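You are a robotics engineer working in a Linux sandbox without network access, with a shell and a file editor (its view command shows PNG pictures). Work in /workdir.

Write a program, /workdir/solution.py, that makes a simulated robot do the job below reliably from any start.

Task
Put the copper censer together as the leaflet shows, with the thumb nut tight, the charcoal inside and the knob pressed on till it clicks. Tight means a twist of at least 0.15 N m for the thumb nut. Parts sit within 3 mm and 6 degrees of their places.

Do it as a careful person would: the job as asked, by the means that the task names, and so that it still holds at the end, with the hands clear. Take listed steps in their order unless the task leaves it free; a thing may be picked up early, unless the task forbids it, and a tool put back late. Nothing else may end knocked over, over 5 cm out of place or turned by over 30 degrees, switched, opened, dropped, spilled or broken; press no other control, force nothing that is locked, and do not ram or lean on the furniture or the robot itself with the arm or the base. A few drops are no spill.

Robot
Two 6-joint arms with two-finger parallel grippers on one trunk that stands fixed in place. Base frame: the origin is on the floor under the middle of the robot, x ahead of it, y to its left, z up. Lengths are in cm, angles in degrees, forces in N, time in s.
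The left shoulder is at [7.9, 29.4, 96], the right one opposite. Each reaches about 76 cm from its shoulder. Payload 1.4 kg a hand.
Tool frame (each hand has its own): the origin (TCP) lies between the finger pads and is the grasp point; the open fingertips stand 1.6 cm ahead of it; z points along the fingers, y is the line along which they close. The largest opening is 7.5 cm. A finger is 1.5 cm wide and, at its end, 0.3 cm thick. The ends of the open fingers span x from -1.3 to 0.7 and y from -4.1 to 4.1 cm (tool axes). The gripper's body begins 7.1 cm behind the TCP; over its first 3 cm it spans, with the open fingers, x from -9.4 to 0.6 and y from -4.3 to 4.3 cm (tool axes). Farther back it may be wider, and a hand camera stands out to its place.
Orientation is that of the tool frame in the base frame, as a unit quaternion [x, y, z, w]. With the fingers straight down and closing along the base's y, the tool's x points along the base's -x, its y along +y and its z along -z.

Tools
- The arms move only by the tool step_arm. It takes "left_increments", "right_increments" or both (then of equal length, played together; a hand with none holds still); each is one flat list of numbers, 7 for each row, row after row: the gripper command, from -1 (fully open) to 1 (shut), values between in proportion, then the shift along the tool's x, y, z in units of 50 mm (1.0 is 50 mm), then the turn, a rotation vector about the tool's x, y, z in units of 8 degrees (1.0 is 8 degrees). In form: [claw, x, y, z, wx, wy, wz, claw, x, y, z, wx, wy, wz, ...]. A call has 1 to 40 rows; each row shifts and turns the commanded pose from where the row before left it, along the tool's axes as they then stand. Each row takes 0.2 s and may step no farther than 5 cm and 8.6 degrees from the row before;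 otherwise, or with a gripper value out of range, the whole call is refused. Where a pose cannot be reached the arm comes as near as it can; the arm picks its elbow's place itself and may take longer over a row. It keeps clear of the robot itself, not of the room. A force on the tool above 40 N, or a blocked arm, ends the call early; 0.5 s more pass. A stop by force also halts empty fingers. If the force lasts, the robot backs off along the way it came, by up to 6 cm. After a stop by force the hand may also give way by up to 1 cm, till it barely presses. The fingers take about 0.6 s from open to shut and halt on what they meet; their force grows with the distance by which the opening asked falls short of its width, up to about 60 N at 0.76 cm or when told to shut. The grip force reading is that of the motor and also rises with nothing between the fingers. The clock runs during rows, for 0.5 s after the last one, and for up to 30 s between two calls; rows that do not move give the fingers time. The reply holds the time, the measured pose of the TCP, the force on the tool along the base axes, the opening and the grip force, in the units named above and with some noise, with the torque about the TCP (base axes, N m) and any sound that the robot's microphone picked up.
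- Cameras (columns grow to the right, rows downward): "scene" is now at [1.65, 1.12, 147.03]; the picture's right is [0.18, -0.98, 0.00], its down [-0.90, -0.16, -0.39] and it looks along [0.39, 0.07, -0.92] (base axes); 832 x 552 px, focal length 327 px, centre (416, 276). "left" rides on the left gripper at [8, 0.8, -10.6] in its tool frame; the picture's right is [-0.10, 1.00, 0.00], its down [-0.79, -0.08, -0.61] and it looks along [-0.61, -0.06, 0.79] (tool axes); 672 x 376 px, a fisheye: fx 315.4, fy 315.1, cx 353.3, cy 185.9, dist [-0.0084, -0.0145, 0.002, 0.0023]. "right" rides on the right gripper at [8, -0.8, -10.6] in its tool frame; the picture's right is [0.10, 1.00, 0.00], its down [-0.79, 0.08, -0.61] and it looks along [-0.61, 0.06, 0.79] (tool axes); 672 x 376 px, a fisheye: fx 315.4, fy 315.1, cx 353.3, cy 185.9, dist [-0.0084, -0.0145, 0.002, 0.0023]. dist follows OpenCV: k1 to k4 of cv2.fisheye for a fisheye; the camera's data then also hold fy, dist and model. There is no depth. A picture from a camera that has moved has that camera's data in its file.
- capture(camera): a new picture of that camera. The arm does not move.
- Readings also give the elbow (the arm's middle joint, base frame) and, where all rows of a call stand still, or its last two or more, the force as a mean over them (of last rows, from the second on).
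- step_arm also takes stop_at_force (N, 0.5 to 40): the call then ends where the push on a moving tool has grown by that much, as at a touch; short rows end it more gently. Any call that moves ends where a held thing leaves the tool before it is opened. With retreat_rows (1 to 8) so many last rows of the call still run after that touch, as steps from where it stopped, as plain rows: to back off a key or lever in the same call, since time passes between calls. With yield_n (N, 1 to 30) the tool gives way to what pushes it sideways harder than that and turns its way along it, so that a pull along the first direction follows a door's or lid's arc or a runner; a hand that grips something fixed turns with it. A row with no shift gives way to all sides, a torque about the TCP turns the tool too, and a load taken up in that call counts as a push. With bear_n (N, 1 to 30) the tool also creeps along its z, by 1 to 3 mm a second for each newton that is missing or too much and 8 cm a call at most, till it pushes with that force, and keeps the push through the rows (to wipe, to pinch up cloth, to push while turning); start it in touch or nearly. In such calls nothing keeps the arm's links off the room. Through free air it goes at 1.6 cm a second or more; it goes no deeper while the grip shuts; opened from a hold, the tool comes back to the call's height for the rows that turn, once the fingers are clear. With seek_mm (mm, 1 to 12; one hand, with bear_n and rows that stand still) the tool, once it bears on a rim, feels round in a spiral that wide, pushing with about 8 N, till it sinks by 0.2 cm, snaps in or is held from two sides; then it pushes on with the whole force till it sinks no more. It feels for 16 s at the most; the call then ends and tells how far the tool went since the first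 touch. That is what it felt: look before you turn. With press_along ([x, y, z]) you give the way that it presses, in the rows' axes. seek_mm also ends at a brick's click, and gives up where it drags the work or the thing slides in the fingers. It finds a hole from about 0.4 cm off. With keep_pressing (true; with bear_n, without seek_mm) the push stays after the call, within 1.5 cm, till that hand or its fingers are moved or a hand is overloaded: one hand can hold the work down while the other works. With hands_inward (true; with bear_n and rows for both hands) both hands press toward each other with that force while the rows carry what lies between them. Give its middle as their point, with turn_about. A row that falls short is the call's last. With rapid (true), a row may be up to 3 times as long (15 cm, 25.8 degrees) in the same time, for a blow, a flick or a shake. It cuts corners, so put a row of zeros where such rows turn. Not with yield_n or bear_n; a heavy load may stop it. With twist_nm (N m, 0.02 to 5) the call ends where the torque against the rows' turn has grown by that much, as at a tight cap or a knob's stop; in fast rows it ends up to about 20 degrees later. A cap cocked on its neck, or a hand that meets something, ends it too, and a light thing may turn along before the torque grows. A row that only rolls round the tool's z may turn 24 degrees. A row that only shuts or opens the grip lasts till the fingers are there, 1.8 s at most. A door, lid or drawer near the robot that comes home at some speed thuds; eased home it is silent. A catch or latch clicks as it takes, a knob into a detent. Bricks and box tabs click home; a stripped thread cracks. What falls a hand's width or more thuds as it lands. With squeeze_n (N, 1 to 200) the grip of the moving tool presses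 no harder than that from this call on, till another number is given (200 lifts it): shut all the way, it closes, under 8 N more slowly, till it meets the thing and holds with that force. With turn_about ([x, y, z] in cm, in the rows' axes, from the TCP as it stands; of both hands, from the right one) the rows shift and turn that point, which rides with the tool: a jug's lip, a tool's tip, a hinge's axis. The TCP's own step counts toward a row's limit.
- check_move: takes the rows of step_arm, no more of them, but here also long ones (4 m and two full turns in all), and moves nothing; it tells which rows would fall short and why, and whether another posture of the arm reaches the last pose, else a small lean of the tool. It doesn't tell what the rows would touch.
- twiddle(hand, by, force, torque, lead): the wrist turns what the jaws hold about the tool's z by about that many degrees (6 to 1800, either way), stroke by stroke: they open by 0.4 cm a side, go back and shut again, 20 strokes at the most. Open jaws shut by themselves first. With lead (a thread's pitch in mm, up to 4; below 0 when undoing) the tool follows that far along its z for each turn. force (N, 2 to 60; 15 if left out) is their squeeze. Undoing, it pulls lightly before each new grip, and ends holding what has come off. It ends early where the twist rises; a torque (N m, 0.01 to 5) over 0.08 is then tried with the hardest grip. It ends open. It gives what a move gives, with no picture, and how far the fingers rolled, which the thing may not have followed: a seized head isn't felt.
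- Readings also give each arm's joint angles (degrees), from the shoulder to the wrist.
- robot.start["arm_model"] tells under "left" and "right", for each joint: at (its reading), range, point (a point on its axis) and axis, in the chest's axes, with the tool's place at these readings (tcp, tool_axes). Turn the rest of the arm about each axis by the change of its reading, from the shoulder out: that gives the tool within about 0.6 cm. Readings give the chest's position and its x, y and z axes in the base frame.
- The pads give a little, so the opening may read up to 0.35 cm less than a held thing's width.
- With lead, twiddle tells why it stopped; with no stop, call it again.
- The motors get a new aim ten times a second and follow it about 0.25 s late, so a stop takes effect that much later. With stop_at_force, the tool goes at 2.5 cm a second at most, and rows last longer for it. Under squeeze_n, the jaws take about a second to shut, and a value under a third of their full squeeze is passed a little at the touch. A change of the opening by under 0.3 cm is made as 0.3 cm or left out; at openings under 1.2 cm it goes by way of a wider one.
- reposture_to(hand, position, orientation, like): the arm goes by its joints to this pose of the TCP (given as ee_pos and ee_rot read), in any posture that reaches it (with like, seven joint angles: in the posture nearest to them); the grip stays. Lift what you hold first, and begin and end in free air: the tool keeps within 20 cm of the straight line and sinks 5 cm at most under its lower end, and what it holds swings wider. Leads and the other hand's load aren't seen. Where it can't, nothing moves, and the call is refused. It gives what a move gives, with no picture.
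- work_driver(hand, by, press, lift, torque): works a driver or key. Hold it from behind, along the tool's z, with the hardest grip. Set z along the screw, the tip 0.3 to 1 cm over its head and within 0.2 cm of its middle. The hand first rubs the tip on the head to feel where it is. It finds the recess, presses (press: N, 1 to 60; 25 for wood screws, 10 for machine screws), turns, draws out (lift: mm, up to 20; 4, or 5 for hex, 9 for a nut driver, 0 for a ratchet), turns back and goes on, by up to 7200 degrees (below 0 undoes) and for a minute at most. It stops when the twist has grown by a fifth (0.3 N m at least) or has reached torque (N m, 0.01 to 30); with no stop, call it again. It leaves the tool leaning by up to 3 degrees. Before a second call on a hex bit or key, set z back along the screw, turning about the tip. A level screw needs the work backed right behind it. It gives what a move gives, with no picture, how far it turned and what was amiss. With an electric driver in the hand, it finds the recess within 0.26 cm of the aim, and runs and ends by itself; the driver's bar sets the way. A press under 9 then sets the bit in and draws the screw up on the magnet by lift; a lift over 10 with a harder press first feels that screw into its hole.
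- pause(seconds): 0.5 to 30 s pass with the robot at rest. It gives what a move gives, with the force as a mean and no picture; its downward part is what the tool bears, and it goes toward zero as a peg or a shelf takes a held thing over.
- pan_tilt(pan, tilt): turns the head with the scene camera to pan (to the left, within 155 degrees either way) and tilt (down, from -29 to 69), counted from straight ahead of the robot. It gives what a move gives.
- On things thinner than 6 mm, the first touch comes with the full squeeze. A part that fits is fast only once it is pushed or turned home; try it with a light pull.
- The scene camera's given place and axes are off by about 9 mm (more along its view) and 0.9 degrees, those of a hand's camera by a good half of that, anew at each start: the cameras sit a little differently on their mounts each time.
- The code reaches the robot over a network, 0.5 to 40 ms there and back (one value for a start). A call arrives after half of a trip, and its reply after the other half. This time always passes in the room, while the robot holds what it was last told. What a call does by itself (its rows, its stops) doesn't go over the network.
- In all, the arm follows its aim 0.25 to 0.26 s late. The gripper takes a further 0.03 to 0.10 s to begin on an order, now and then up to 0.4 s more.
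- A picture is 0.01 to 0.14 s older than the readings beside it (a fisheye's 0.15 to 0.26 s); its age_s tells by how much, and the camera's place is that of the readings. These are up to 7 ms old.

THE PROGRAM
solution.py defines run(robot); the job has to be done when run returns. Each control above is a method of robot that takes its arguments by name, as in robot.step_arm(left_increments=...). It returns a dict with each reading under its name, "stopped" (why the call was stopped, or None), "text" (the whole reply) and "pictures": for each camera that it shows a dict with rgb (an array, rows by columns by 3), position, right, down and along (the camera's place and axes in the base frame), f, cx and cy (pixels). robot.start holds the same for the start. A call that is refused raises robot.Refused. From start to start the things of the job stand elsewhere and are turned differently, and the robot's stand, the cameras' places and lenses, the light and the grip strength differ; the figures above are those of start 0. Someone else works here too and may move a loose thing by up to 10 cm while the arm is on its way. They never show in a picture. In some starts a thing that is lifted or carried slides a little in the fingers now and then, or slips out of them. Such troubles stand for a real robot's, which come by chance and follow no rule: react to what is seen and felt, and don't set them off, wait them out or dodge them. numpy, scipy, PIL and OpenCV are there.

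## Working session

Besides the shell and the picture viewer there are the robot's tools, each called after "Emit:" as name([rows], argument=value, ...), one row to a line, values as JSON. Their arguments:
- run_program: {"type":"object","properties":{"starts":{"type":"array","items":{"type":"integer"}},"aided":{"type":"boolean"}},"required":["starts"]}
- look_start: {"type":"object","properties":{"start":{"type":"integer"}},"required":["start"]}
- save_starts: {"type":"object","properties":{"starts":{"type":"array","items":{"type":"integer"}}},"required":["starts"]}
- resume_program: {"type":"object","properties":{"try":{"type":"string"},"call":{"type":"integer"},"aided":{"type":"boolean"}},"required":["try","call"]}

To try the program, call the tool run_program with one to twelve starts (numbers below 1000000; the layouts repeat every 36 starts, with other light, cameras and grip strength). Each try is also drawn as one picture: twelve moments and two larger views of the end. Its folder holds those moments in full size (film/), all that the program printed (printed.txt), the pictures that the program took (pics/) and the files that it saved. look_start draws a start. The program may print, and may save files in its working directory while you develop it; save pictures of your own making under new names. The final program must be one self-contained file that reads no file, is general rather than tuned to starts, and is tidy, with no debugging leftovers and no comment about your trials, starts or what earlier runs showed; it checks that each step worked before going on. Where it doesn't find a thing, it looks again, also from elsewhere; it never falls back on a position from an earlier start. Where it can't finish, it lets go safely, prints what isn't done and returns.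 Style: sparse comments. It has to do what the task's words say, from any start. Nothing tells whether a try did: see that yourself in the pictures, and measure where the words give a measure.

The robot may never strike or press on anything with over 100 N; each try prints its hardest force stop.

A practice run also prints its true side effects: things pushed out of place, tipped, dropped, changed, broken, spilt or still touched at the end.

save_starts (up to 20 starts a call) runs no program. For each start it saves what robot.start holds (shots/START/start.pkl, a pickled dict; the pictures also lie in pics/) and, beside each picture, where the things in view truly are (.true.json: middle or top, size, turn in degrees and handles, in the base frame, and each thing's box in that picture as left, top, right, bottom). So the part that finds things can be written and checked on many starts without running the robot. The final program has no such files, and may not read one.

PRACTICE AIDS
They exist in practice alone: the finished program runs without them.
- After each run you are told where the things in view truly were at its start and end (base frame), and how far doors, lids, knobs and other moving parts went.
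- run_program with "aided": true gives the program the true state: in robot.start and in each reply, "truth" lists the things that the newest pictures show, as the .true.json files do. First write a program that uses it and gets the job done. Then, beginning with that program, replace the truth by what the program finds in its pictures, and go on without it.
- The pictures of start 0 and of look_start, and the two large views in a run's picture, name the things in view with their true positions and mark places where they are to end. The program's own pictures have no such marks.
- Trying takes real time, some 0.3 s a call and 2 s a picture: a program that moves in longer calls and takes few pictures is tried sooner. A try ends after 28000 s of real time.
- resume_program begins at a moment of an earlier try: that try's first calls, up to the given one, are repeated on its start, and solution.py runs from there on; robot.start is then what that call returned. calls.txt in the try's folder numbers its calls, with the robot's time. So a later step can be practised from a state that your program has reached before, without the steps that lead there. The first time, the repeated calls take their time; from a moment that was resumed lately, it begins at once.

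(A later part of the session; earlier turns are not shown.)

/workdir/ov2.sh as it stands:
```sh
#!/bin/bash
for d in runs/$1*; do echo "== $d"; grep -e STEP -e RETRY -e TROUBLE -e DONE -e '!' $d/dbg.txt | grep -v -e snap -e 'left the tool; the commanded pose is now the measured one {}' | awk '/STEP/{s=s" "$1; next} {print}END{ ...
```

Emit:
run_program(starts=[260,261,262,263,264,265,266,267,268,269,270,271], aided=true)

```text
start 260: the program ran to its end; ended at 1023 s after 572 calls; force stops 0; side effects: none; picture: runs/040_start260/film.png
truly, at the start (base frame, cm): onyx censer foot middle [51.3, -1.2, 78.7], turned -175.0 degrees; turned stem middle [30.9, -11.2, 76.0], turned -48.0 degrees; brass ash dish middle [33.9, 10.5, 74.6], turned -70.0 degrees; copper bowl middle [50.9, 16.7, 76.5], turned -59.0 degrees; iron fire pan middle [38.1, -0.5, 75.6], turned 131.0 degrees; charcoal disc middle [32.0, -32.1, 74.6], turned 46.0 degrees; pierced lid middle [44.7, -26.1, 77.2], turned 169.0 degrees; thumb nut middle [32.3, -20.2, 74.7], turned 64.0 degrees; wooden knob middle [46.5, -16.9, 75.2], turned -45.0 degrees; leaflet middle [69.5, -5.9, 87.3], turned -90.0 degrees
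truly, at the end (base frame, cm): onyx censer foot middle [36.9, -3.8, 78.7], turned -38.0 degrees; turned stem middle [36.9, -3.8, 78.4], turned 93.0 degrees; brass ash dish middle [36.9, -3.8, 81.0], turned 45.0 degrees; copper bowl middle [36.9, -3.8, 83.2], turned 34.0 degrees; iron fire pan middle [37.2, -3.7, 84.1], turned 135.0 degrees; charcoal disc middle [36.8, -4.1, 86.2], turned 157.0 degrees; pierced lid middle [36.8, -3.8, 88.3], turned -155.0 degrees; thumb nut middle [36.9, -3.8, 83.2], turned 169.0 degrees; wooden knob middle [36.8, -3.8, 91.9], turned -23.0 degrees
The censer is put together.

start 261: the program ran to its end; ended at 1253 s after 672 calls; force stops 0; side effects: none; picture: runs/040_start261/film.png
truly, at the start (base frame, cm): onyx censer foot middle [49.9, 10.2, 78.7], turned -91.0 degrees; turned stem middle [46.6, -2.2, 76.0], turned -91.0 degrees; brass ash dish middle [36.4, 3.0, 74.6], turned -36.0 degrees; copper bowl middle [38.0, 23.1, 76.5], turned 170.0 degrees; iron fire pan middle [27.9, -20.5, 75.6], turned 130.0 degrees; charcoal disc middle [33.1, -7.7, 74.6], turned 91.0 degrees; pierced lid middle [48.0, -23.1, 77.2], turned 159.0 degrees; thumb nut middle [29.0, -0.9, 74.7], turned 51.0 degrees; wooden knob middle [37.2, 13.3, 75.2], turned -41.0 degrees; leaflet middle [68.7, -2.4, 87.3], turned -87.0 degrees
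truly, at the end (base frame, cm): onyx censer foot middle [51.1, 22.4, 78.7], turned 51.0 degrees; turned stem middle [51.1, 22.4, 78.4], turned 65.0 degrees; brass ash dish middle [51.1, 22.4, 81.0], turned 124.0 degrees; copper bowl middle [51.1, 22.4, 83.2], turned -73.0 degrees; iron fire pan middle [51.0, 22.4, 84.1], turned -172.0 degrees; charcoal disc middle [51.0, 22.5, 85.8], turned 136.0 degrees; pierced lid middle [51.2, 22.4, 88.3], turned -137.0 degrees; wooden knob middle [51.2, 22.4, 91.9], turned -23.0 degrees
The censer is put together.

start 262: the program ran to its end; ended at 1024 s after 547 calls; force stops 0; side effects: none; picture: runs/040_start262/film.png
truly, at the start (base frame, cm): onyx censer foot middle [46.2, -14.4, 78.7], turned -93.0 degrees; turned stem middle [43.5, 7.4, 76.0], turned 87.0 degrees; brass ash dish middle [45.4, 20.5, 74.6], turned 41.0 degrees; copper bowl middle [60.2, 17.1, 76.5], turned 40.0 degrees; iron fire pan middle [55.3, -26.6, 75.6], turned -98.0 degrees; charcoal disc middle [52.9, -37.2, 74.6], turned -119.0 degrees; pierced lid middle [59.2, -0.2, 77.2], turned -85.0 degrees; thumb nut middle [45.0, -29.0, 74.7], turned -25.0 degrees; wooden knob middle [48.7, -0.6, 75.2], turned -148.0 degrees
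truly, at the end (base frame, cm): onyx censer foot middle [46.1, -13.5, 78.7], turned 37.0 degrees; turned stem middle [46.1, -13.5, 78.4], turned -139.0 degrees; brass ash dish middle [46.1, -13.4, 81.0], turned 126.0 degrees; copper bowl middle [46.1, -13.4, 83.2], turned 124.0 degrees; iron fire pan middle [46.2, -13.4, 84.1], turned -80.0 degrees; pierced lid middle [46.2, -13.4, 88.3], turned -67.0 degrees; thumb nut middle [46.1, -13.5, 83.2], turned 59.0 degrees; wooden knob middle [46.2, -13.4, 91.9], turned -146.0 degrees
The censer is put together.

start 263: the program ran to its end; ended at 1197 s after 528 calls; force stops 0; side effects: censer nut on the floor; picture: runs/040_start263/film.png
truly, at the start (base frame, cm): onyx censer foot middle [53.3, 6.6, 78.7], turned -128.0 degrees; turned stem middle [38.9, 7.2, 76.0], turned 59.0 degrees; brass ash dish middle [41.9, 26.1, 74.6], turned 163.0 degrees; copper bowl middle [56.6, 23.0, 76.5], turned 78.0 degrees; iron fire pan middle [52.5, -11.2, 75.6], turned -97.0 degrees; charcoal disc middle [40.2, -17.4, 74.6], turned 37.0 degrees; pierced lid middle [65.3, -25.0, 77.2], turned -91.0 degrees; thumb nut middle [49.3, -33.9, 74.7], turned -109.0 degrees; wooden knob middle [39.4, -1.0, 75.2], turned 77.0 degrees
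truly, at the end (base frame, cm): onyx censer foot middle [47.4, 15.7, 78.7], turned -121.0 degrees; turned stem middle [47.4, 15.7, 78.4], turned 74.0 degrees; brass ash dish middle [47.4, 15.6, 81.0], turned 150.0 degrees; copper bowl middle [47.4, 15.6, 83.2], turned 66.0 degrees; iron fire pan middle [52.5, -11.2, 75.6], turned -97.0 degrees; charcoal disc middle [40.3, -17.5, 74.6], turned 38.0 degrees; pierced lid middle [65.3, -25.0, 77.2], turned -91.0 degrees; thumb nut middle [85.4, -142.0, 0.7], turned 126.0 degrees; wooden knob middle [39.4, -1.0, 75.2], turned 77.0 degrees
Stopped: cannot find the thumb nut.
Not done: start the thumb nut; tighten the thumb nut; stand the fire pan in the bowl; lay the charcoal on the pan; put the lid on; press the knob on.

start 264: the program ran to its end; ended at 922 s after 483 calls; force stops 0; side effects: none; picture: runs/040_start264/film.png
truly, at the start (base frame, cm): onyx censer foot middle [54.4, 3.5, 78.7], turned -171.0 degrees; turned stem middle [55.0, 19.2, 76.0], turned 9.0 degrees; brass ash dish middle [40.0, 19.6, 74.6], turned -54.0 degrees; copper bowl middle [61.3, 30.7, 76.5], turned -152.0 degrees; iron fire pan middle [37.6, -15.2, 75.6], turned 75.0 degrees; charcoal disc middle [42.7, -21.6, 74.6], turned 87.0 degrees; pierced lid middle [54.0, -15.6, 77.2], turned -175.0 degrees; thumb nut middle [35.0, -7.8, 74.7], turned -95.0 degrees; wooden knob middle [51.5, 14.1, 75.2], turned 69.0 degrees; leaflet middle [73.7, 1.0, 87.3], turned -89.0 degrees
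truly, at the end (base frame, cm): onyx censer foot middle [39.8, 5.4, 78.7], turned -4.0 degrees; turned stem middle [39.8, 5.4, 78.4], turned 156.0 degrees; copper bowl middle [39.7, 5.4, 83.2], turned -14.0 degrees; iron fire pan middle [39.8, 5.4, 84.1], turned 96.0 degrees; charcoal disc middle [39.7, 5.4, 85.8], turned 121.0 degrees; pierced lid middle [39.8, 5.3, 88.3], turned -146.0 degrees; wooden knob middle [39.8, 5.3, 91.9], turned 38.0 degrees
The censer is put together.

start 265: the program ran to its end; ended at 1049 s after 535 calls; force stops 0; side effects: none; picture: runs/040_start265/film.png
truly, at the start (base frame, cm): onyx censer foot middle [48.5, 12.6, 78.7], turned -169.0 degrees; turned stem middle [40.7, 1.6, 76.0], turned 36.0 degrees; brass ash dish middle [35.8, 19.0, 74.6], turned -98.0 degrees; copper bowl middle [47.6, 27.3, 76.5], turned 77.0 degrees; iron fire pan middle [39.8, -23.5, 75.6], turned 108.0 degrees; charcoal disc middle [57.1, -2.3, 74.6], turned 3.0 degrees; pierced lid middle [53.4, -11.4, 77.2], turned 171.0 degrees; thumb nut middle [34.7, -4.1, 74.7], turned 26.0 degrees; wooden knob middle [57.1, 22.3, 75.2], turned 19.0 degrees
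truly, at the end (base frame, cm): onyx censer foot middle [42.2, 9.2, 78.7], turned 98.0 degrees; copper bowl middle [42.2, 9.2, 83.2], turned -37.0 degrees; iron fire pan middle [42.1, 9.3, 84.1], turned 144.0 degrees; charcoal disc middle [42.1, 9.2, 85.8], turned 47.0 degrees; pierced lid middle [42.2, 9.3, 88.3], turned -164.0 degrees; wooden knob middle [42.2, 9.3, 91.9], turned -3.0 degrees
The censer is put together.

start 266: the program ran to its end; ended at 990 s after 530 calls; force stops 0; side effects: none; picture: runs/040_start266/film.png
truly, at the start (base frame, cm): onyx censer foot middle [50.2, 6.7, 78.7], turned -98.0 degrees; turned stem middle [35.8, 22.9, 76.0], turned 13.0 degrees; brass ash dish middle [36.8, 1.7, 74.6], turned -157.0 degrees; copper bowl middle [46.1, 26.7, 76.5], turned -21.0 degrees; iron fire pan middle [64.1, -20.2, 75.6], turned 33.0 degrees; charcoal disc middle [35.3, -15.9, 74.6], turned -50.0 degrees; pierced lid middle [45.7, -19.2, 77.2], turned 95.0 degrees; thumb nut middle [51.9, -7.4, 74.7], turned -47.0 degrees; wooden knob middle [37.1, 13.4, 75.2], turned 58.0 degrees; leaflet middle [68.4, 16.5, 87.3], turned -92.0 degrees
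truly, at the end (base frame, cm): onyx censer foot middle [39.4, -1.9, 78.7], turned 5.0 degrees; copper bowl middle [39.4, -1.9, 83.2], turned 58.0 degrees; iron fire pan middle [39.4, -1.9, 84.1], turned 27.0 degrees; charcoal disc middle [39.4, -1.9, 85.8], turned -15.0 degrees; pierced lid middle [39.4, -1.8, 88.3], turned 120.0 degrees; wooden knob middle [39.4, -1.8, 91.9], turned 42.0 degrees
The censer is put together.

start 267: the program ran to its end; ended at 968 s after 525 calls; force stops 0; side effects: none; picture: runs/040_start267/film.png
truly, at the start (base frame, cm): onyx censer foot middle [50.3, 1.1, 78.7], turned -95.0 degrees; turned stem middle [56.2, 32.4, 76.0], turned 10.0 degrees; brass ash dish middle [35.2, 15.0, 74.6], turned 116.0 degrees; copper bowl middle [47.8, 23.2, 76.5], turned -175.0 degrees; iron fire pan middle [39.8, -27.8, 75.6], turned -38.0 degrees; charcoal disc middle [49.4, -14.7, 74.6], turned -8.0 degrees; pierced lid middle [64.2, -30.5, 77.2], turned -69.0 degrees; thumb nut middle [55.5, 12.9, 74.7], turned 93.0 degrees; wooden knob middle [39.5, 23.3, 75.2], turned 100.0 degrees
truly, at the end (base frame, cm): onyx censer foot middle [38.8, -3.0, 78.7], turned 16.0 degrees; copper bowl middle [38.8, -3.0, 83.2], turned -92.0 degrees; iron fire pan middle [38.8, -3.1, 84.1], turned -6.0 degrees; charcoal disc middle [38.8, -3.0, 85.8], turned 11.0 degrees; pierced lid middle [38.7, -3.1, 88.3], turned -28.0 degrees; wooden knob middle [38.7, -3.1, 91.9], turned 66.0 degrees
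The censer is put together.

start 268: the program ran to its end; ended at 1032 s after 568 calls; force stops 0; side effects: none; picture: runs/040_start268/film.png
truly, at the start (base frame, cm): onyx censer foot middle [59.1, -6.9, 78.7], turned 6.0 degrees; turned stem middle [41.9, 2.5, 76.0], turned -1.0 degrees; brass ash dish middle [39.7, 16.2, 74.6], turned 74.0 degrees; copper bowl middle [51.7, 6.9, 76.5], turned 17.0 degrees; iron fire pan middle [43.6, -8.0, 75.6], turned 50.0 degrees; charcoal disc middle [40.4, -29.2, 74.6], turned -14.0 degrees; pierced lid middle [62.1, -23.4, 77.2], turned 1.0 degrees; thumb nut middle [51.3, -20.6, 74.7], turned 174.0 degrees; wooden knob middle [57.4, 20.2, 75.2], turned -90.0 degrees
truly, at the end (base frame, cm): onyx censer foot middle [45.2, -10.1, 78.7], turned 127.0 degrees; turned stem middle [45.2, -10.1, 78.4], turned 99.0 degrees; brass ash dish middle [45.2, -10.1, 81.0], turned 167.0 degrees; copper bowl middle [45.2, -10.1, 83.2], turned 113.0 degrees; pierced lid middle [45.2, -10.0, 88.3], turned 18.0 degrees; wooden knob middle [45.2, -10.0, 91.9], turned -132.0 degrees
The censer is put together.

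start 269: the program ran to its end; ended at 1233 s after 678 calls; force stops 4, the hardest at 64 N; side effects: none; picture: runs/040_start269/film.png
truly, at the start (base frame, cm): onyx censer foot middle [51.2, -1.7, 78.7], turned 1.0 degrees; turned stem middle [55.5, 18.2, 76.0], turned 128.0 degrees; brass ash dish middle [37.8, 8.6, 74.6], turned -134.0 degrees; copper bowl middle [31.1, 26.1, 76.5], turned 119.0 degrees; iron fire pan middle [38.8, -15.0, 75.6], turned -48.0 degrees; charcoal disc middle [34.6, -22.6, 74.6], turned 86.0 degrees; pierced lid middle [52.2, -15.6, 77.2], turned -77.0 degrees; thumb nut middle [31.5, -10.2, 74.7], turned 25.0 degrees; wooden knob middle [45.3, 17.1, 75.2], turned -35.0 degrees
truly, at the end (base frame, cm): onyx censer foot middle [41.6, -0.4, 78.7], turned 156.0 degrees; copper bowl middle [41.6, -0.4, 83.2], turned -112.0 degrees; iron fire pan middle [41.3, -0.4, 84.1], turned -21.0 degrees; charcoal disc middle [41.8, -0.1, 86.1], turned 103.0 degrees; pierced lid middle [52.2, -15.6, 77.2], turned -77.0 degrees; wooden knob middle [45.3, 17.1, 75.2], turned -35.0 degrees
Stopped: stopped in row 21 (left hand): the force on the tool passed its limit at 42 N (the readings are from after the stop); the commanded pose is now the measured one.
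While standing back: stopped in row 22 (left hand): the force on the tool passed its limit at 43 N (the readings are from after the stop); the commanded pose is now the measured one.
Not done: lay the charcoal on the pan; put the lid on; press the knob on.

start 270: the program ran to its end; ended at 1089 s after 605 calls; force stops 0; side effects: none; picture: runs/040_start270/film.png
truly, at the start (base frame, cm): onyx censer foot middle [50.5, 9.8, 78.7], turned 6.0 degrees; turned stem middle [50.8, 30.3, 76.0], turned 57.0 degrees; brass ash dish middle [36.8, 5.2, 74.6], turned 91.0 degrees; copper bowl middle [39.8, 28.2, 76.5], turned 172.0 degrees; iron fire pan middle [56.2, -23.2, 75.6], turned -93.0 degrees; charcoal disc middle [34.0, -2.4, 74.6], turned 9.0 degrees; pierced lid middle [50.2, -9.2, 77.2], turned 152.0 degrees; thumb nut middle [38.1, -14.9, 74.7], turned 92.0 degrees; wooden knob middle [36.2, 19.1, 75.2], turned 39.0 degrees; leaflet middle [69.2, 6.0, 87.3], turned -90.0 degrees
truly, at the end (base frame, cm): onyx censer foot middle [47.0, 8.0, 78.7], turned 131.0 degrees; turned stem middle [47.1, 8.1, 78.4], turned 155.0 degrees; copper bowl middle [47.1, 8.1, 83.2], turned -90.0 degrees; iron fire pan middle [47.0, 8.0, 84.1], turned -60.0 degrees; charcoal disc middle [47.1, 8.0, 85.8], turned 29.0 degrees; pierced lid middle [47.1, 8.0, 88.3], turned 179.0 degrees; wooden knob middle [47.1, 8.0, 91.9], turned 31.0 degrees
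The censer is put together.

start 271: the program ran to its end; ended at 894 s after 472 calls; force stops 0; side effects: none; picture: runs/040_start271/film.png
truly, at the start (base frame, cm): onyx censer foot middle [52.5, -8.2, 78.7], turned 16.0 degrees; turned stem middle [42.1, -10.0, 76.0], turned -168.0 degrees; brass ash dish middle [34.2, 10.2, 74.6], turned 166.0 degrees; copper bowl middle [43.5, 25.8, 76.5], turned -133.0 degrees; iron fire pan middle [42.9, -26.7, 75.6], turned -112.0 degrees; charcoal disc middle [36.1, -35.8, 74.6], turned 44.0 degrees; pierced lid middle [53.2, -26.6, 77.2], turned -1.0 degrees; thumb nut middle [52.6, 2.2, 74.7], turned -75.0 degrees; wooden knob middle [52.8, 7.6, 75.2], turned -164.0 degrees
truly, at the end (base frame, cm): onyx censer foot middle [40.5, 1.2, 78.7], turned 160.0 degrees; copper bowl middle [40.5, 1.2, 83.2], turned -44.0 degrees; iron fire pan middle [40.4, 1.1, 84.1], turned -75.0 degrees; charcoal disc middle [40.4, 1.1, 85.8], turned 97.0 degrees; pierced lid middle [40.4, 1.2, 88.3], turned 37.0 degrees; wooden knob middle [40.4, 1.2, 91.9], turned -177.0 degrees
The censer is put together.
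```

```bash
cd /workdir; ./ov2.sh 040
```

```text
== runs/040_start260
572 DONE 59
steps at 0 12 69 117 196 237 267 365 407 502 536
== runs/040_start261
130 RETRY the bowl slipped out of the fingers
155 RETRY the bowl slipped out of the fingers
216 RETRY the bowl slipped out of the fingers
672 DONE 95
steps at 0 11 40 76 116 338 371 471 515 552 625
== runs/040_start262
14 ! MISSED stem
14 RETRY the stem is not where it was
547 DONE 74
steps at 0 11 11 66 138 212 247 361 395 443 510
== runs/040_start263
94 RETRY the ash dish slipped out of the fingers
228 RETRY the thumb nut slipped out of the fingers
229   ! step_arm None {'heard': 'thud, thud'}
261 RETRY cannot find the thumb nut
294 RETRY cannot find the thumb nut
326 RETRY cannot find the thumb nut
358 RETRY cannot find the thumb nut
391 RETRY cannot find the thumb nut
424 RETRY cannot find the thumb nut
458 RETRY cannot find the thumb nut
491 RETRY cannot find the thumb nut
523 RETRY cannot find the thumb nut
523 TROUBLE cannot find the thumb nut
528 DONE 151
steps at 0 11 44 82 141 184
== runs/040_start264
438 ! MISSED knob
438 RETRY the knob is not where it was
483 DONE 62
steps at 0 12 45 83 123 165 197 307 356 389 434
== runs/040_start265
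535 DONE 77
steps at 0 11 72 144 185 223 253 364 415 460 497
== runs/040_start266
530 DONE 69
steps at 0 11 72 108 147 190 224 338 413 453 492
== runs/040_start267
47 RETRY the stem is not where it was
322 RETRY the fire pan slipped out of the fingers
525 DONE 64
steps at 0 12 44 93 129 171 202 310 367 400 488
== runs/040_start268
568 DONE 60
steps at 0 11 71 115 170 214 244 359 396 450 495
== runs/040_start269
570 RETRY the charcoal is not on the censer
578   ! step_arm None {'left hand out of reach, approached as far as the arm can': "row 18 (row 18: the arm would meet the robot's
581 RETRY the charcoal is not where it was
591 RETRY the charcoal is not where it was
611 RETRY the charcoal is not where it was
619   ! step_arm None {'left hand out of reach, approached as far as the arm can': "row 20 (row 20: the arm would meet the robot's
622   ! step_arm None {'left hand out of reach, approached as far as the arm can': "row 1 (row 1: the arm would meet the robot's b
624 RETRY the charcoal is not where it was
646 RETRY the charcoal is not where it was
647   ! step_arm None {'left hand out of reach, approached as far as the arm can': 'row 8 (row 8: joint 4 at its end (1 is at the 
651   ! step_arm None {'left hand out of reach, approached as far as the arm can': 'row 1 (row 1: joint 4 at its end (1 is at the 
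657   ! step_arm None {'left hand out of reach, approached as far as the arm can': 'row 1 (row 1: joint 4 at its end (1 is at the 
660   ! step_arm None {'left hand out of reach, approached as far as the arm can': 'row 1 (row 1: joint 4 at its end (1 is at the 
665   ! step_arm None {'left hand out of reach, approached as far as the arm can': 'row 19 (row 19: joint 6 at its end (1 is at th
668 RETRY the charcoal is not where it was
669   ! step_arm None {'left hand out of reach, approached as far as the arm can': 'row 4 (row 4: joint 6 at its end (1 is at the 
670   ! step_arm None {'left hand out of reach, approached as far as the arm can': 'row 3 (row 3: joint 6 at its end (1 is at the 
674   ! step_arm stopped in row 16 (left hand): the force on the tool passed its limit at 64 N (the readings are from after the st
674 RETRY stopped in row 16 (left hand): the force on the tool passed its limit at 64 N (the readings are from after the stop); th
675   ! step_arm stopped in row 21 (left hand): the force on the tool passed its limit at 42 N (the readings are from after the st
675 RETRY stopped in row 21 (left hand): the force on the tool passed its limit at 42 N (the readings are from after the stop); th
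676   ! step_arm stopped in row 21 (left hand): the force on the tool passed its limit at 42 N (the readings are from after the st
676 RETRY stopped in row 21 (left hand): the force on the tool passed its limit at 42 N (the readings are from after the stop); th
676 TROUBLE stopped in row 21 (left hand): the force on the tool passed its limit at 42 N (the readings are from after the stop); 
677   ! step_arm stopped in row 22 (left hand): the force on the tool passed its limit at 43 N (the readings are from after the st
678 DONE 107
steps at 0 11 42 86 127 169 204 300 340
== runs/040_start270
605 DONE 62
steps at 0 11 43 85 135 174 236 331 468 505 572
== runs/040_start271
472 DONE 57
steps at 0 12 44 97 137 178 211 308 343 382 431
```

```bash
cd /workdir; wc -l dev/{head,motion,vision,shapes,seats,sight,fingers,survey,bench,plan,hands,right,task,dbg,main,x3}.py; cat dev/head.py dev/task.py
```

```text
     8 dev/head.py
   357 dev/motion.py
   191 dev/vision.py
    23 dev/shapes.py
    19 dev/seats.py
   178 dev/sight.py
    49 dev/fingers.py
    78 dev/survey.py
   168 dev/bench.py
   250 dev/plan.py
   246 dev/hands.py
   110 dev/right.py
   403 dev/task.py
    44 dev/dbg.py
    17 dev/main.py
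     5 dev/x3.py
  2146 total
"""Put the copper censer together: foot, stem, ash dish, bowl, thumb nut, fire pan, charcoal, lid, knob.

Every part is a solid of revolution. The scene camera finds the parts; the hands' cameras then fit their outlines,
which also gives each hand's true pose and the seat of a part in the fingers. Each step is checked by sight, touch
or sound; after any trouble the table is surveyed anew and the step is taken up again.

Lengths are in cm and forces in N; angles are in degrees, except in rotation vectors.
"""


class Builder(Righter):
    """Puts the censer together."""

    def seat(self, name):
        return np.r_[self.parts['foot'].at[:2], TABLE + SEATS[name]]

    def make_room(self, site):
        """Bring the foot to the site, and move each part that the censer would bar."""
        for _ in range(8):
            moves = self.clearing_moves(site)[1]
            if not moves:
                break
            self.shift_part(*moves[0])
            if moves[0][0].name == 'foot':
                site = self.seat('foot')

    def place_foot(self):
        self.check_table()
        site = self.choose_site()
        dbg('site', site)
        self.make_room(site)
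        if np.linalg.norm(site - self.seat('foot')) > 2:
            raise Trouble('the foot is not where both hands can work on it')

    def fetch(self, name):
        """Take a part up for the censer, if need be by way of a place on the table, or with more lean."""
        part, self.leeway = self.parts[name], 0
        self.check_table()
        self.make_room(self.seat('foot'))
        for _ in range(8):
            route = self.next_move(part, self.seat('foot'), self.others(part))
            if route and route.end[2] > TABLE + 1:
                part.route = route
                self.pick(part, route)
                return
            move = (part, route) if route else self.leeway and self.unblocking_move(part, self.seat('foot'))
            if move:
                self.shift_part(*move)
            else:
                self.leeway = min(self.leeway + 5, 12)
        raise Trouble(f'there is no way to bring the {NAMES[name]} to the censer')

    def hover(self, arm, base, z, yaw):
        """Hold the part a little above the level z, over the axis of the part `base`."""
        top = max(part.top() for part in self.groups()[0])
        if np.linalg.norm((arm.held().at - base.at)[:2]) > 1.2 or arm.held().at[2] < z:
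            self.travel(arm, *self.holding_pose(arm, np.r_[base.at[:2], max(z + 4.0, top + 2.0)], yaw))
            self.sight(arm, base)
        for _ in range(3):
            arm.go(*self.within_reach(arm, *self.holding_pose(arm, np.r_[base.at[:2], z + 1.5], yaw)), step=0.6)
            self.sight(arm, base)
            miss = arm.held().at - np.r_[base.at[:2], z + 1.5]
            dbg('   over', miss)
            if abs(miss[2]) < 0.7 and np.linalg.norm(miss[:2]) < 0.7:
                break

    def touch_down(self, arm, base, z, offset):
        arm.nudge(arm.hold.at, np.r_[base.at[:2] + offset, z], 0.06, 4)
        arm.dip(arm.hold.at, z - 0.7)

    def back_off(self, arm, base, z, yaw):
        arm.dip(arm.hold.at, z + 1.2)
        self.sight(arm, base)
        p, R = self.within_reach(arm, *self.holding_pose(arm, np.r_[base.at[:2], z + 1.5], yaw))
        if np.linalg.norm(turn_of(R @ arm.R.T)) > np.radians(3):
            arm.go(p, R)
            self.sight(arm, base)

    def peck(self, arm, base, z, yaw, test):
        """Set the held part down at the level z, each time where it most likely goes in, till the test says so."""
        steps = np.arange(-20, 21) * 0.025
        grid = np.stack(np.meshgrid(steps, steps), -1)
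        ways = attitude(arm.heading(base.at), 0)[:2, :2]
        odds = np.exp(-0.5 * ((grid @ ways / (0.2, 0.11)) ** 2).sum(-1))
        self.hover(arm, base, z, yaw)
        for _ in range(14):
            offset = grid.reshape(-1, 2)[cv2.GaussianBlur(odds, (0, 0), 3).argmax()]
            self.touch_down(arm, base, z, offset)
            tried = (arm.held().at - base.at)[:2]
            dbg('   peck', offset @ ways, '->', tried @ ways, round(arm.held().at[2] - z, 2))
            if test(arm, base, z):
                return
            odds *= 1 - 0.85 * np.exp(-(np.linalg.norm(grid - tried, axis=-1) / 0.13) ** 4)
            self.back_off(arm, base, z, yaw)
        raise Trouble(f'the {NAMES[arm.load.name]} does not go on')

    def miss(self, arm, base, z):
        """Look how far the held part is from the level z on the axis of `base`: sideways and upward."""
        self.sight(arm, base)
        miss = arm.held().at - np.r_[base.at[:2], z]
        dbg('   MISS', miss, tell(arm.load.name, base.name))
        return np.linalg.norm(miss[:2]), miss[2]

    def sunk(self, arm, base, z):
        """Tell whether the held part has gone in below the level z; a stir helps it off a chamfer."""
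        depth = DEPTHS.get(arm.load.name, 0.4)
        if arm.held().at[2] > z - 0.4:
            arm.stir(1.0, 1.8)
            dbg('   stirred', arm.held().at - np.r_[base.at[:2], z])
        if arm.held().at[2] > z - depth:
            return False
        aside, above = self.miss(arm, base, z)
        return above < -depth and aside < (0.6 if above < -0.4 else 0.25)

    def caught(self, arm, base, z):
        """Turn the nut on the rod's tip; a light pull then tells whether the thread has taken it."""
        arm.stir(1.0, 1.8)
        arm.follow(arm.orbit(arm.held().at, STROKE, arm.p, arm.R, -0.15), False)
        return self.held_back(arm)

    def held_back(self, arm):
        level = arm.held().at[2]
        arm.dip(arm.hold.at, level + 1.0)
        dbg('   pull', level - TABLE - ROD, arm.held().at[2] - level)
        return arm.held().at[2] < level + 0.55

    def offset_seen(self, arm, part):
        """How far a part on the censer is from its place and how much it tilts; None where the picture is unclear."""
        self.sight(arm, self.parts['foot'], part if part.shape.mark else None)
        part.at = self.seat(part.name)
        seen, share = fit_body(arm.view, part, self.others(part), (0.5, 0.5, 0.02) if part.shape.mark else 0.3,
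                               0.2 if part.shape.mark else 4, (10, 6, 4, 3, 2, 2))
        dbg('   share', share, seen.at - part.at)
        if part.shape.mark:
            seen = seen if part.name == 'pan' and share > 0.35 else part
            shift, contrast = find_mark(arm.view, seen)
            dbg('   mark', shift, contrast)
            return (seen.at + shift - part.at, 0.0) if contrast > 0.6 else None
        return (seen.at - part.at, np.degrees(np.linalg.norm(seen.up[:2]))) if share > 0.35 else None

    def sits(self, arm, part, slack=0.0):
        """Look at a part on the censer, if need be also from lower down, and tell whether it is in its place."""
        part.at, views = self.seat(part.name), []
        for again in (False, True):
            if again:
                p = np.r_[part.at[:2], max(part.top() + 4.5, arm.p[2])] + 3 * attitude(arm.yaw(), 0)[:, 0]
                arm.go(*self.within_reach(arm, p, attitude(arm.yaw(), max(arm.route.lean + 5, 28))))
            view = self.offset_seen(arm, part)
            dbg('   SITS', part.name, view, tell(part.name, 'bowl' if SEATS[part.name] > 8 else 'foot'))
            if view:
                views.append(view)
                shift, tilt = (np.mean(v, 0) for v in zip(*views))
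                miss = max(np.linalg.norm(shift), np.linalg.norm((part.at + shift - self.support(part).at)[:2]))
                if part.name in THREADED or miss < SLACK[part.name] + slack and tilt < 4.5:
                    part.at = part.at + shift * bool(part.shape.mark)
                    return True
        if not views:
            part.fitted, part.lost = False, True
            raise Trouble(f'the {NAMES[part.name]} is not on the censer')
        part.at = part.at + shift
        return False

    def support(self, part):
        return self.parts[SUPPORTS.get(part.name, 'foot')]

    def leave(self, part):
        """Count a part as being on the censer; the nut is at the top of its thread."""
        part.at, part.up = self.seat(part.name), UP
        part.fitted, part.lost, part.missed = True, False, False
        if part.name == 'nut':
            part.at[2] = TABLE + ROD - 0.22

    def release(self, arm):
        part = arm.load
        self.leave(part)
        self.let_go(arm, GRIPS[part.name].release)
        self.withdraw(arm, part)

    def resume(self, part):
        """Fetch a part; or, if it is on the censer already, bring the empty hand back over it."""
        if not part.fitted:
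            self.fetch(part.name)
            return part.route
        route, arm = part.route, part.route.arm
        arm.claw, arm.route = 1 - 2 * GRIPS[part.name].opening / FULL_OPEN, route
        p, R = grasp_pose(part.name, part.at, route.end_yaw, route.lean, route.side)
        self.travel(arm, np.r_[p[:2], max(other.top() for other in self.groups()[0]) + 3.5], R)
        return route

    def fit(self, name, insert):
        """Fetch a part, put it on and let go; it is gripped anew for as long as it does not sit right."""
        part = self.parts[name]
        route, meant = self.resume(part), np.zeros(3)
        for attempt in range(5):
            if route.arm.load:
                insert(route.arm, route.end_yaw)
                meant = route.arm.held().at - self.seat(name)
                self.release(route.arm)
            if self.sits(route.arm, part, 0.015 * attempt):
                return
            part.stray = np.clip(0.6 * (part.at - self.seat(name) - meant)[:2], -0.2, 0.2)
            self.pick(part, route._replace(yaw=route.end_yaw))
        raise Trouble(f'the {NAMES[name]} does not sit right')

    def thread(self, arm, yaw):
        name, foot = arm.load.name, self.parts['foot']
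        self.peck(arm, foot, TABLE + ROD, yaw, self.sunk)
        arm.grip(0, GRIPS[name].squeeze / 4)
        self.lower(arm, self.seat(name), yaw)
        self.miss(arm, foot, TABLE + SEATS[name])

    def set_in(self, arm, yaw):
        """Bring the pan or the charcoal to just over its seat; pressing it down would drag it aside."""
        part, bowl = arm.load, self.parts['bowl']
        z, offset = TABLE + SEATS[part.name], np.zeros(2)
        self.hover(arm, bowl, z, yaw)
        for attempt in range(12):
            goal = (self.support(part).at - bowl.at)[:2] / 2 - part.stray
            gap = max(0.25, PAN_RIM + 0.15 - arm.spot(TIP)[2] + arm.held().at[2])
            arm.nudge(arm.hold.at, np.r_[bowl.at[:2] + goal + offset, z + gap], 0.05, 4)
            arm.dip(arm.hold.at, z + gap, 2.5)
            self.sight(arm, bowl)
            miss = arm.held().middle()[:2] - bowl.at[:2] - goal
            above = arm.held().at[2] - z - gap
            dbg('   SET', offset, '->', miss, 'gap', round(gap, 2), round(above, 2), tell(part.name, 'bowl'))
            if -0.15 - (gap == 0.25) < above < 0.35 and np.linalg.norm(miss) < 0.1 + 0.012 * attempt:
                return
            offset = np.clip(offset - 0.4 * miss, -0.3, 0.3)
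            if above < 0.7:
                arm.dip(arm.hold.at, z + 1.2)
        raise Trouble(f'the {NAMES[part.name]} does not come to the middle')

    def cover(self, arm, yaw):
        self.peck(arm, self.parts['bowl'], self.parts['bowl'].top(), yaw, self.sunk)

    def clicked(self):
        return 'snap' in self.link.heard or 'click' in self.link.heard

    def press_home(self, arm):
        """Press the held knob ever harder till it clicks."""
        for force in (10, 16, 16, 22):
            if not self.clicked():
                arm.press(arm.hold.at, force)
                dbg('   press', force, arm.held().at - self.seat('knob'))
            if not self.clicked() and force == 16:
                arm.stir(0.6, 1.2)
        arm.press(arm.hold.at, 10)
        arm.press(arm.hold.at, 1)

    def fit_knob(self):
        """Put the knob on the lid's peg and press; till it clicks, it is gripped anew, which sets it straight."""
        knob, lid = self.parts['knob'], self.parts['lid']
        if knob.fitted and self.clicked():
            return
        route, self.link.heard = self.resume(knob), ''
        arm = route.arm
        if arm.load:
            self.peck(arm, lid, lid.top(), route.end_yaw, self.sunk)
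        for _ in range(4):
            if not arm.load:
                self.sits(arm, knob)
                self.grasp(knob, route._replace(yaw=route.end_yaw))
            self.press_home(arm)
            self.release(arm)
            if self.clicked():
                dbg('KNOB', tell('knob', 'lid'))
                return
        raise Trouble('the knob does not click')

    def start_nut(self):
        nut = self.parts['nut']
        if not nut.fitted:
            self.fetch('nut')
            self.peck(nut.route.arm, self.parts['foot'], TABLE + ROD, nut.route.end_yaw, self.caught)
            self.let_go(nut.route.arm, GRIPS['nut'].release)
            self.leave(nut)

    def stroke(self, arm, angle, force, look):
        """Roll back, grip the nut and turn it by `angle`, pressing down with `force`; gives the twist at the end."""
        nut, grip = self.parts['nut'], GRIPS['nut']
        pose = grasp_pose('nut', nut.at - UP * 0.1, arm.yaw(), grip.lean, 0)
        arm.follow(arm.orbit(nut.at, STROKE - angle, *pose))
        if look:
            self.sight(arm, nut)
        arm.place(PAD, nut.at + UP * (grip.height - 0.1), 0.25, 0.25)
        dbg('   pad', arm.spot(PAD) - nut.at)
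        arm.grip(0, grip.squeeze, 5)
        if abs(arm.width - grip.width) > 0.3:
            raise Trouble('the fingers missed the thumb nut')
        if force:
            arm.press(PAD, force)
        begun = arm.roll()
        arm.follow(arm.orbit(nut.at, STROKE, arm.p, arm.R, -0.12, 4 if force else 8), False, force)
        twist = self.link.state[arm.name + '_ft_torque'][2]
        nut.at[2] = max(nut.at[2] - PITCH * (arm.roll() - begun) / 360, TABLE + SEATS['nut'])
        dbg('   stroke', force, round(arm.roll() - begun), 'twist', twist, 'lag', (arm.aim - arm.q - arm.sag)[5].round(2), tell('nut', 'foot') if look else '')
        arm.press(PAD, 0)
        arm.grip(TURNING_WIDTH, rows=3)
        return twist

    def holds_twist(self, arm, idle):
        """The foot would spin before the nut is tight, so these short strokes press it onto the table."""
        good = 0
        for force in (12, 12, 18, 18):
            twist = self.stroke(arm, 55, force, True) - idle
            good += twist > TIGHT + 0.08
            if good == 2 or twist < 0.08:
                break
        return good == 2

    def tighten(self):
        nut, lean = self.parts['nut'], GRIPS['nut'].lean
        far = {arm: np.linalg.norm(nut.at[:2] - arm.base) for arm in self.arms}
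        arm = min(self.arms, key=lambda arm: np.linalg.norm(arm.p - nut.at))
        if np.linalg.norm(arm.p - nut.at) < 4 and far[arm] > max(45, min(far.values()) + 1.5):
            self.withdraw(arm, nut)
        if np.linalg.norm(arm.p - nut.at) > 3:
            arm = min(far, key=far.get)
            arm.claw = 1 - 2 * TURNING_WIDTH / FULL_OPEN
            self.travel(arm, *grasp_pose('nut', nut.at + UP * 4, arm.heading(nut.at), lean, 0))
            self.sight(arm, nut)
            arm.go(*grasp_pose('nut', nut.at, arm.heading(nut.at), lean, 0), step=0.7)
        for stroke in range(22):
            near = nut.at[2] < TABLE + SEATS['nut'] + 0.2
            twist = self.stroke(arm, 2 * STROKE, 0, near or stroke % 2 == 0)
            idle = np.median(self.twists or [0.08])
            if not near:
                self.twists.append(twist)
            if (twist > idle + 0.06 or nut.at[2] == TABLE + SEATS['nut']) and self.holds_twist(arm, idle):
                nut.at = self.seat('nut')
                self.withdraw(arm, nut)
                dbg('TIGHT', tell('nut', 'foot'))
                return
        raise Trouble('the thumb nut does not get tight')

    def engaged(self, arm):
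        """Tell whether the held part is on the rod or has clicked, so that it must not be carried off."""
        name, (*aside, above) = arm.load.name, arm.held().at - self.seat('foot')
        if np.hypot(*aside) > 1:
            return False
        if name == 'nut':
            return above < ROD + 0.3 and self.held_back(arm)
        return self.clicked() if name == 'knob' else name in THREADED and above < ROD - 0.5

    def free_hands(self):
        for arm in self.arms:
            if not arm.load:
                arm.press(PAD, 0)
                arm.grip(np.clip(arm.width + 1.2, 2.5, FULL_OPEN), rows=4)
            elif self.engaged(arm):
                self.release(arm)

    def recover(self):
        """Free the hands, look for everything anew and stand up what has fallen."""
        self.free_hands()
        missing = self.survey()
        for part in missing:
            if part.route and np.linalg.norm((part.at - self.seat('foot'))[:2]) < 4 and not self.parts['foot'].lost:
                self.leave(part)
        require([part for part in missing if part.lost])
        for arm in self.arms:
            if arm.load:
                arm.load.fallen = arm.load.name in LIES
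                self.put_aside(arm)
        for part in self.standing():
            if part.fallen:
                self.set_upright(part)

    def persist(self, step, *arguments):
        for self.retries in range(ATTEMPTS):
            try:
                if self.retries:
                    self.recover()
                return step(*arguments)
            except Trouble as trouble:
                dbg('RETRY', trouble)
                if self.retries == ATTEMPTS - 1:
                    raise

    def set_down(self, arm):
        """Put the held part on a free place; failing that, lower it where it is till it rests, and open."""
        try:
            if arm.load:
                self.put_aside(arm)
        except Trouble:
            if arm.load:
                arm.dip(PAD, TABLE)
                self.let_go(arm, 0.6)

    def stand_back(self, finished):
        """End with empty hands, clear of everything."""
        moves = [] if finished else [(self.free_hands,)]
        moves += [(self.set_down, arm) for arm in self.arms] + [(self.park, arm) for arm in self.arms]
        for move, *arguments in moves:
            try:
                move(*arguments)
            except Trouble as trouble:
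                print(f'While standing back: {trouble}.')

    def steps(self):
        return [('find the parts', self.get_bearings),
                ('stand the foot within reach', self.place_foot),
                ('put the stem on the rod', self.fit, 'stem', self.thread),
                ('put the ash dish on the rod', self.fit, 'dish', self.thread),
                ('put the bowl on the rod', self.fit, 'bowl', self.thread),
                ('start the thumb nut', self.start_nut),
                ('tighten the thumb nut', self.tighten),
                ('stand the fire pan in the bowl', self.fit, 'pan', self.set_in),
                ('lay the charcoal on the pan', self.fit, 'disc', self.set_in),
                ('put the lid on', self.fit, 'lid', self.cover),
                ('press the knob on', self.fit_knob)]
```

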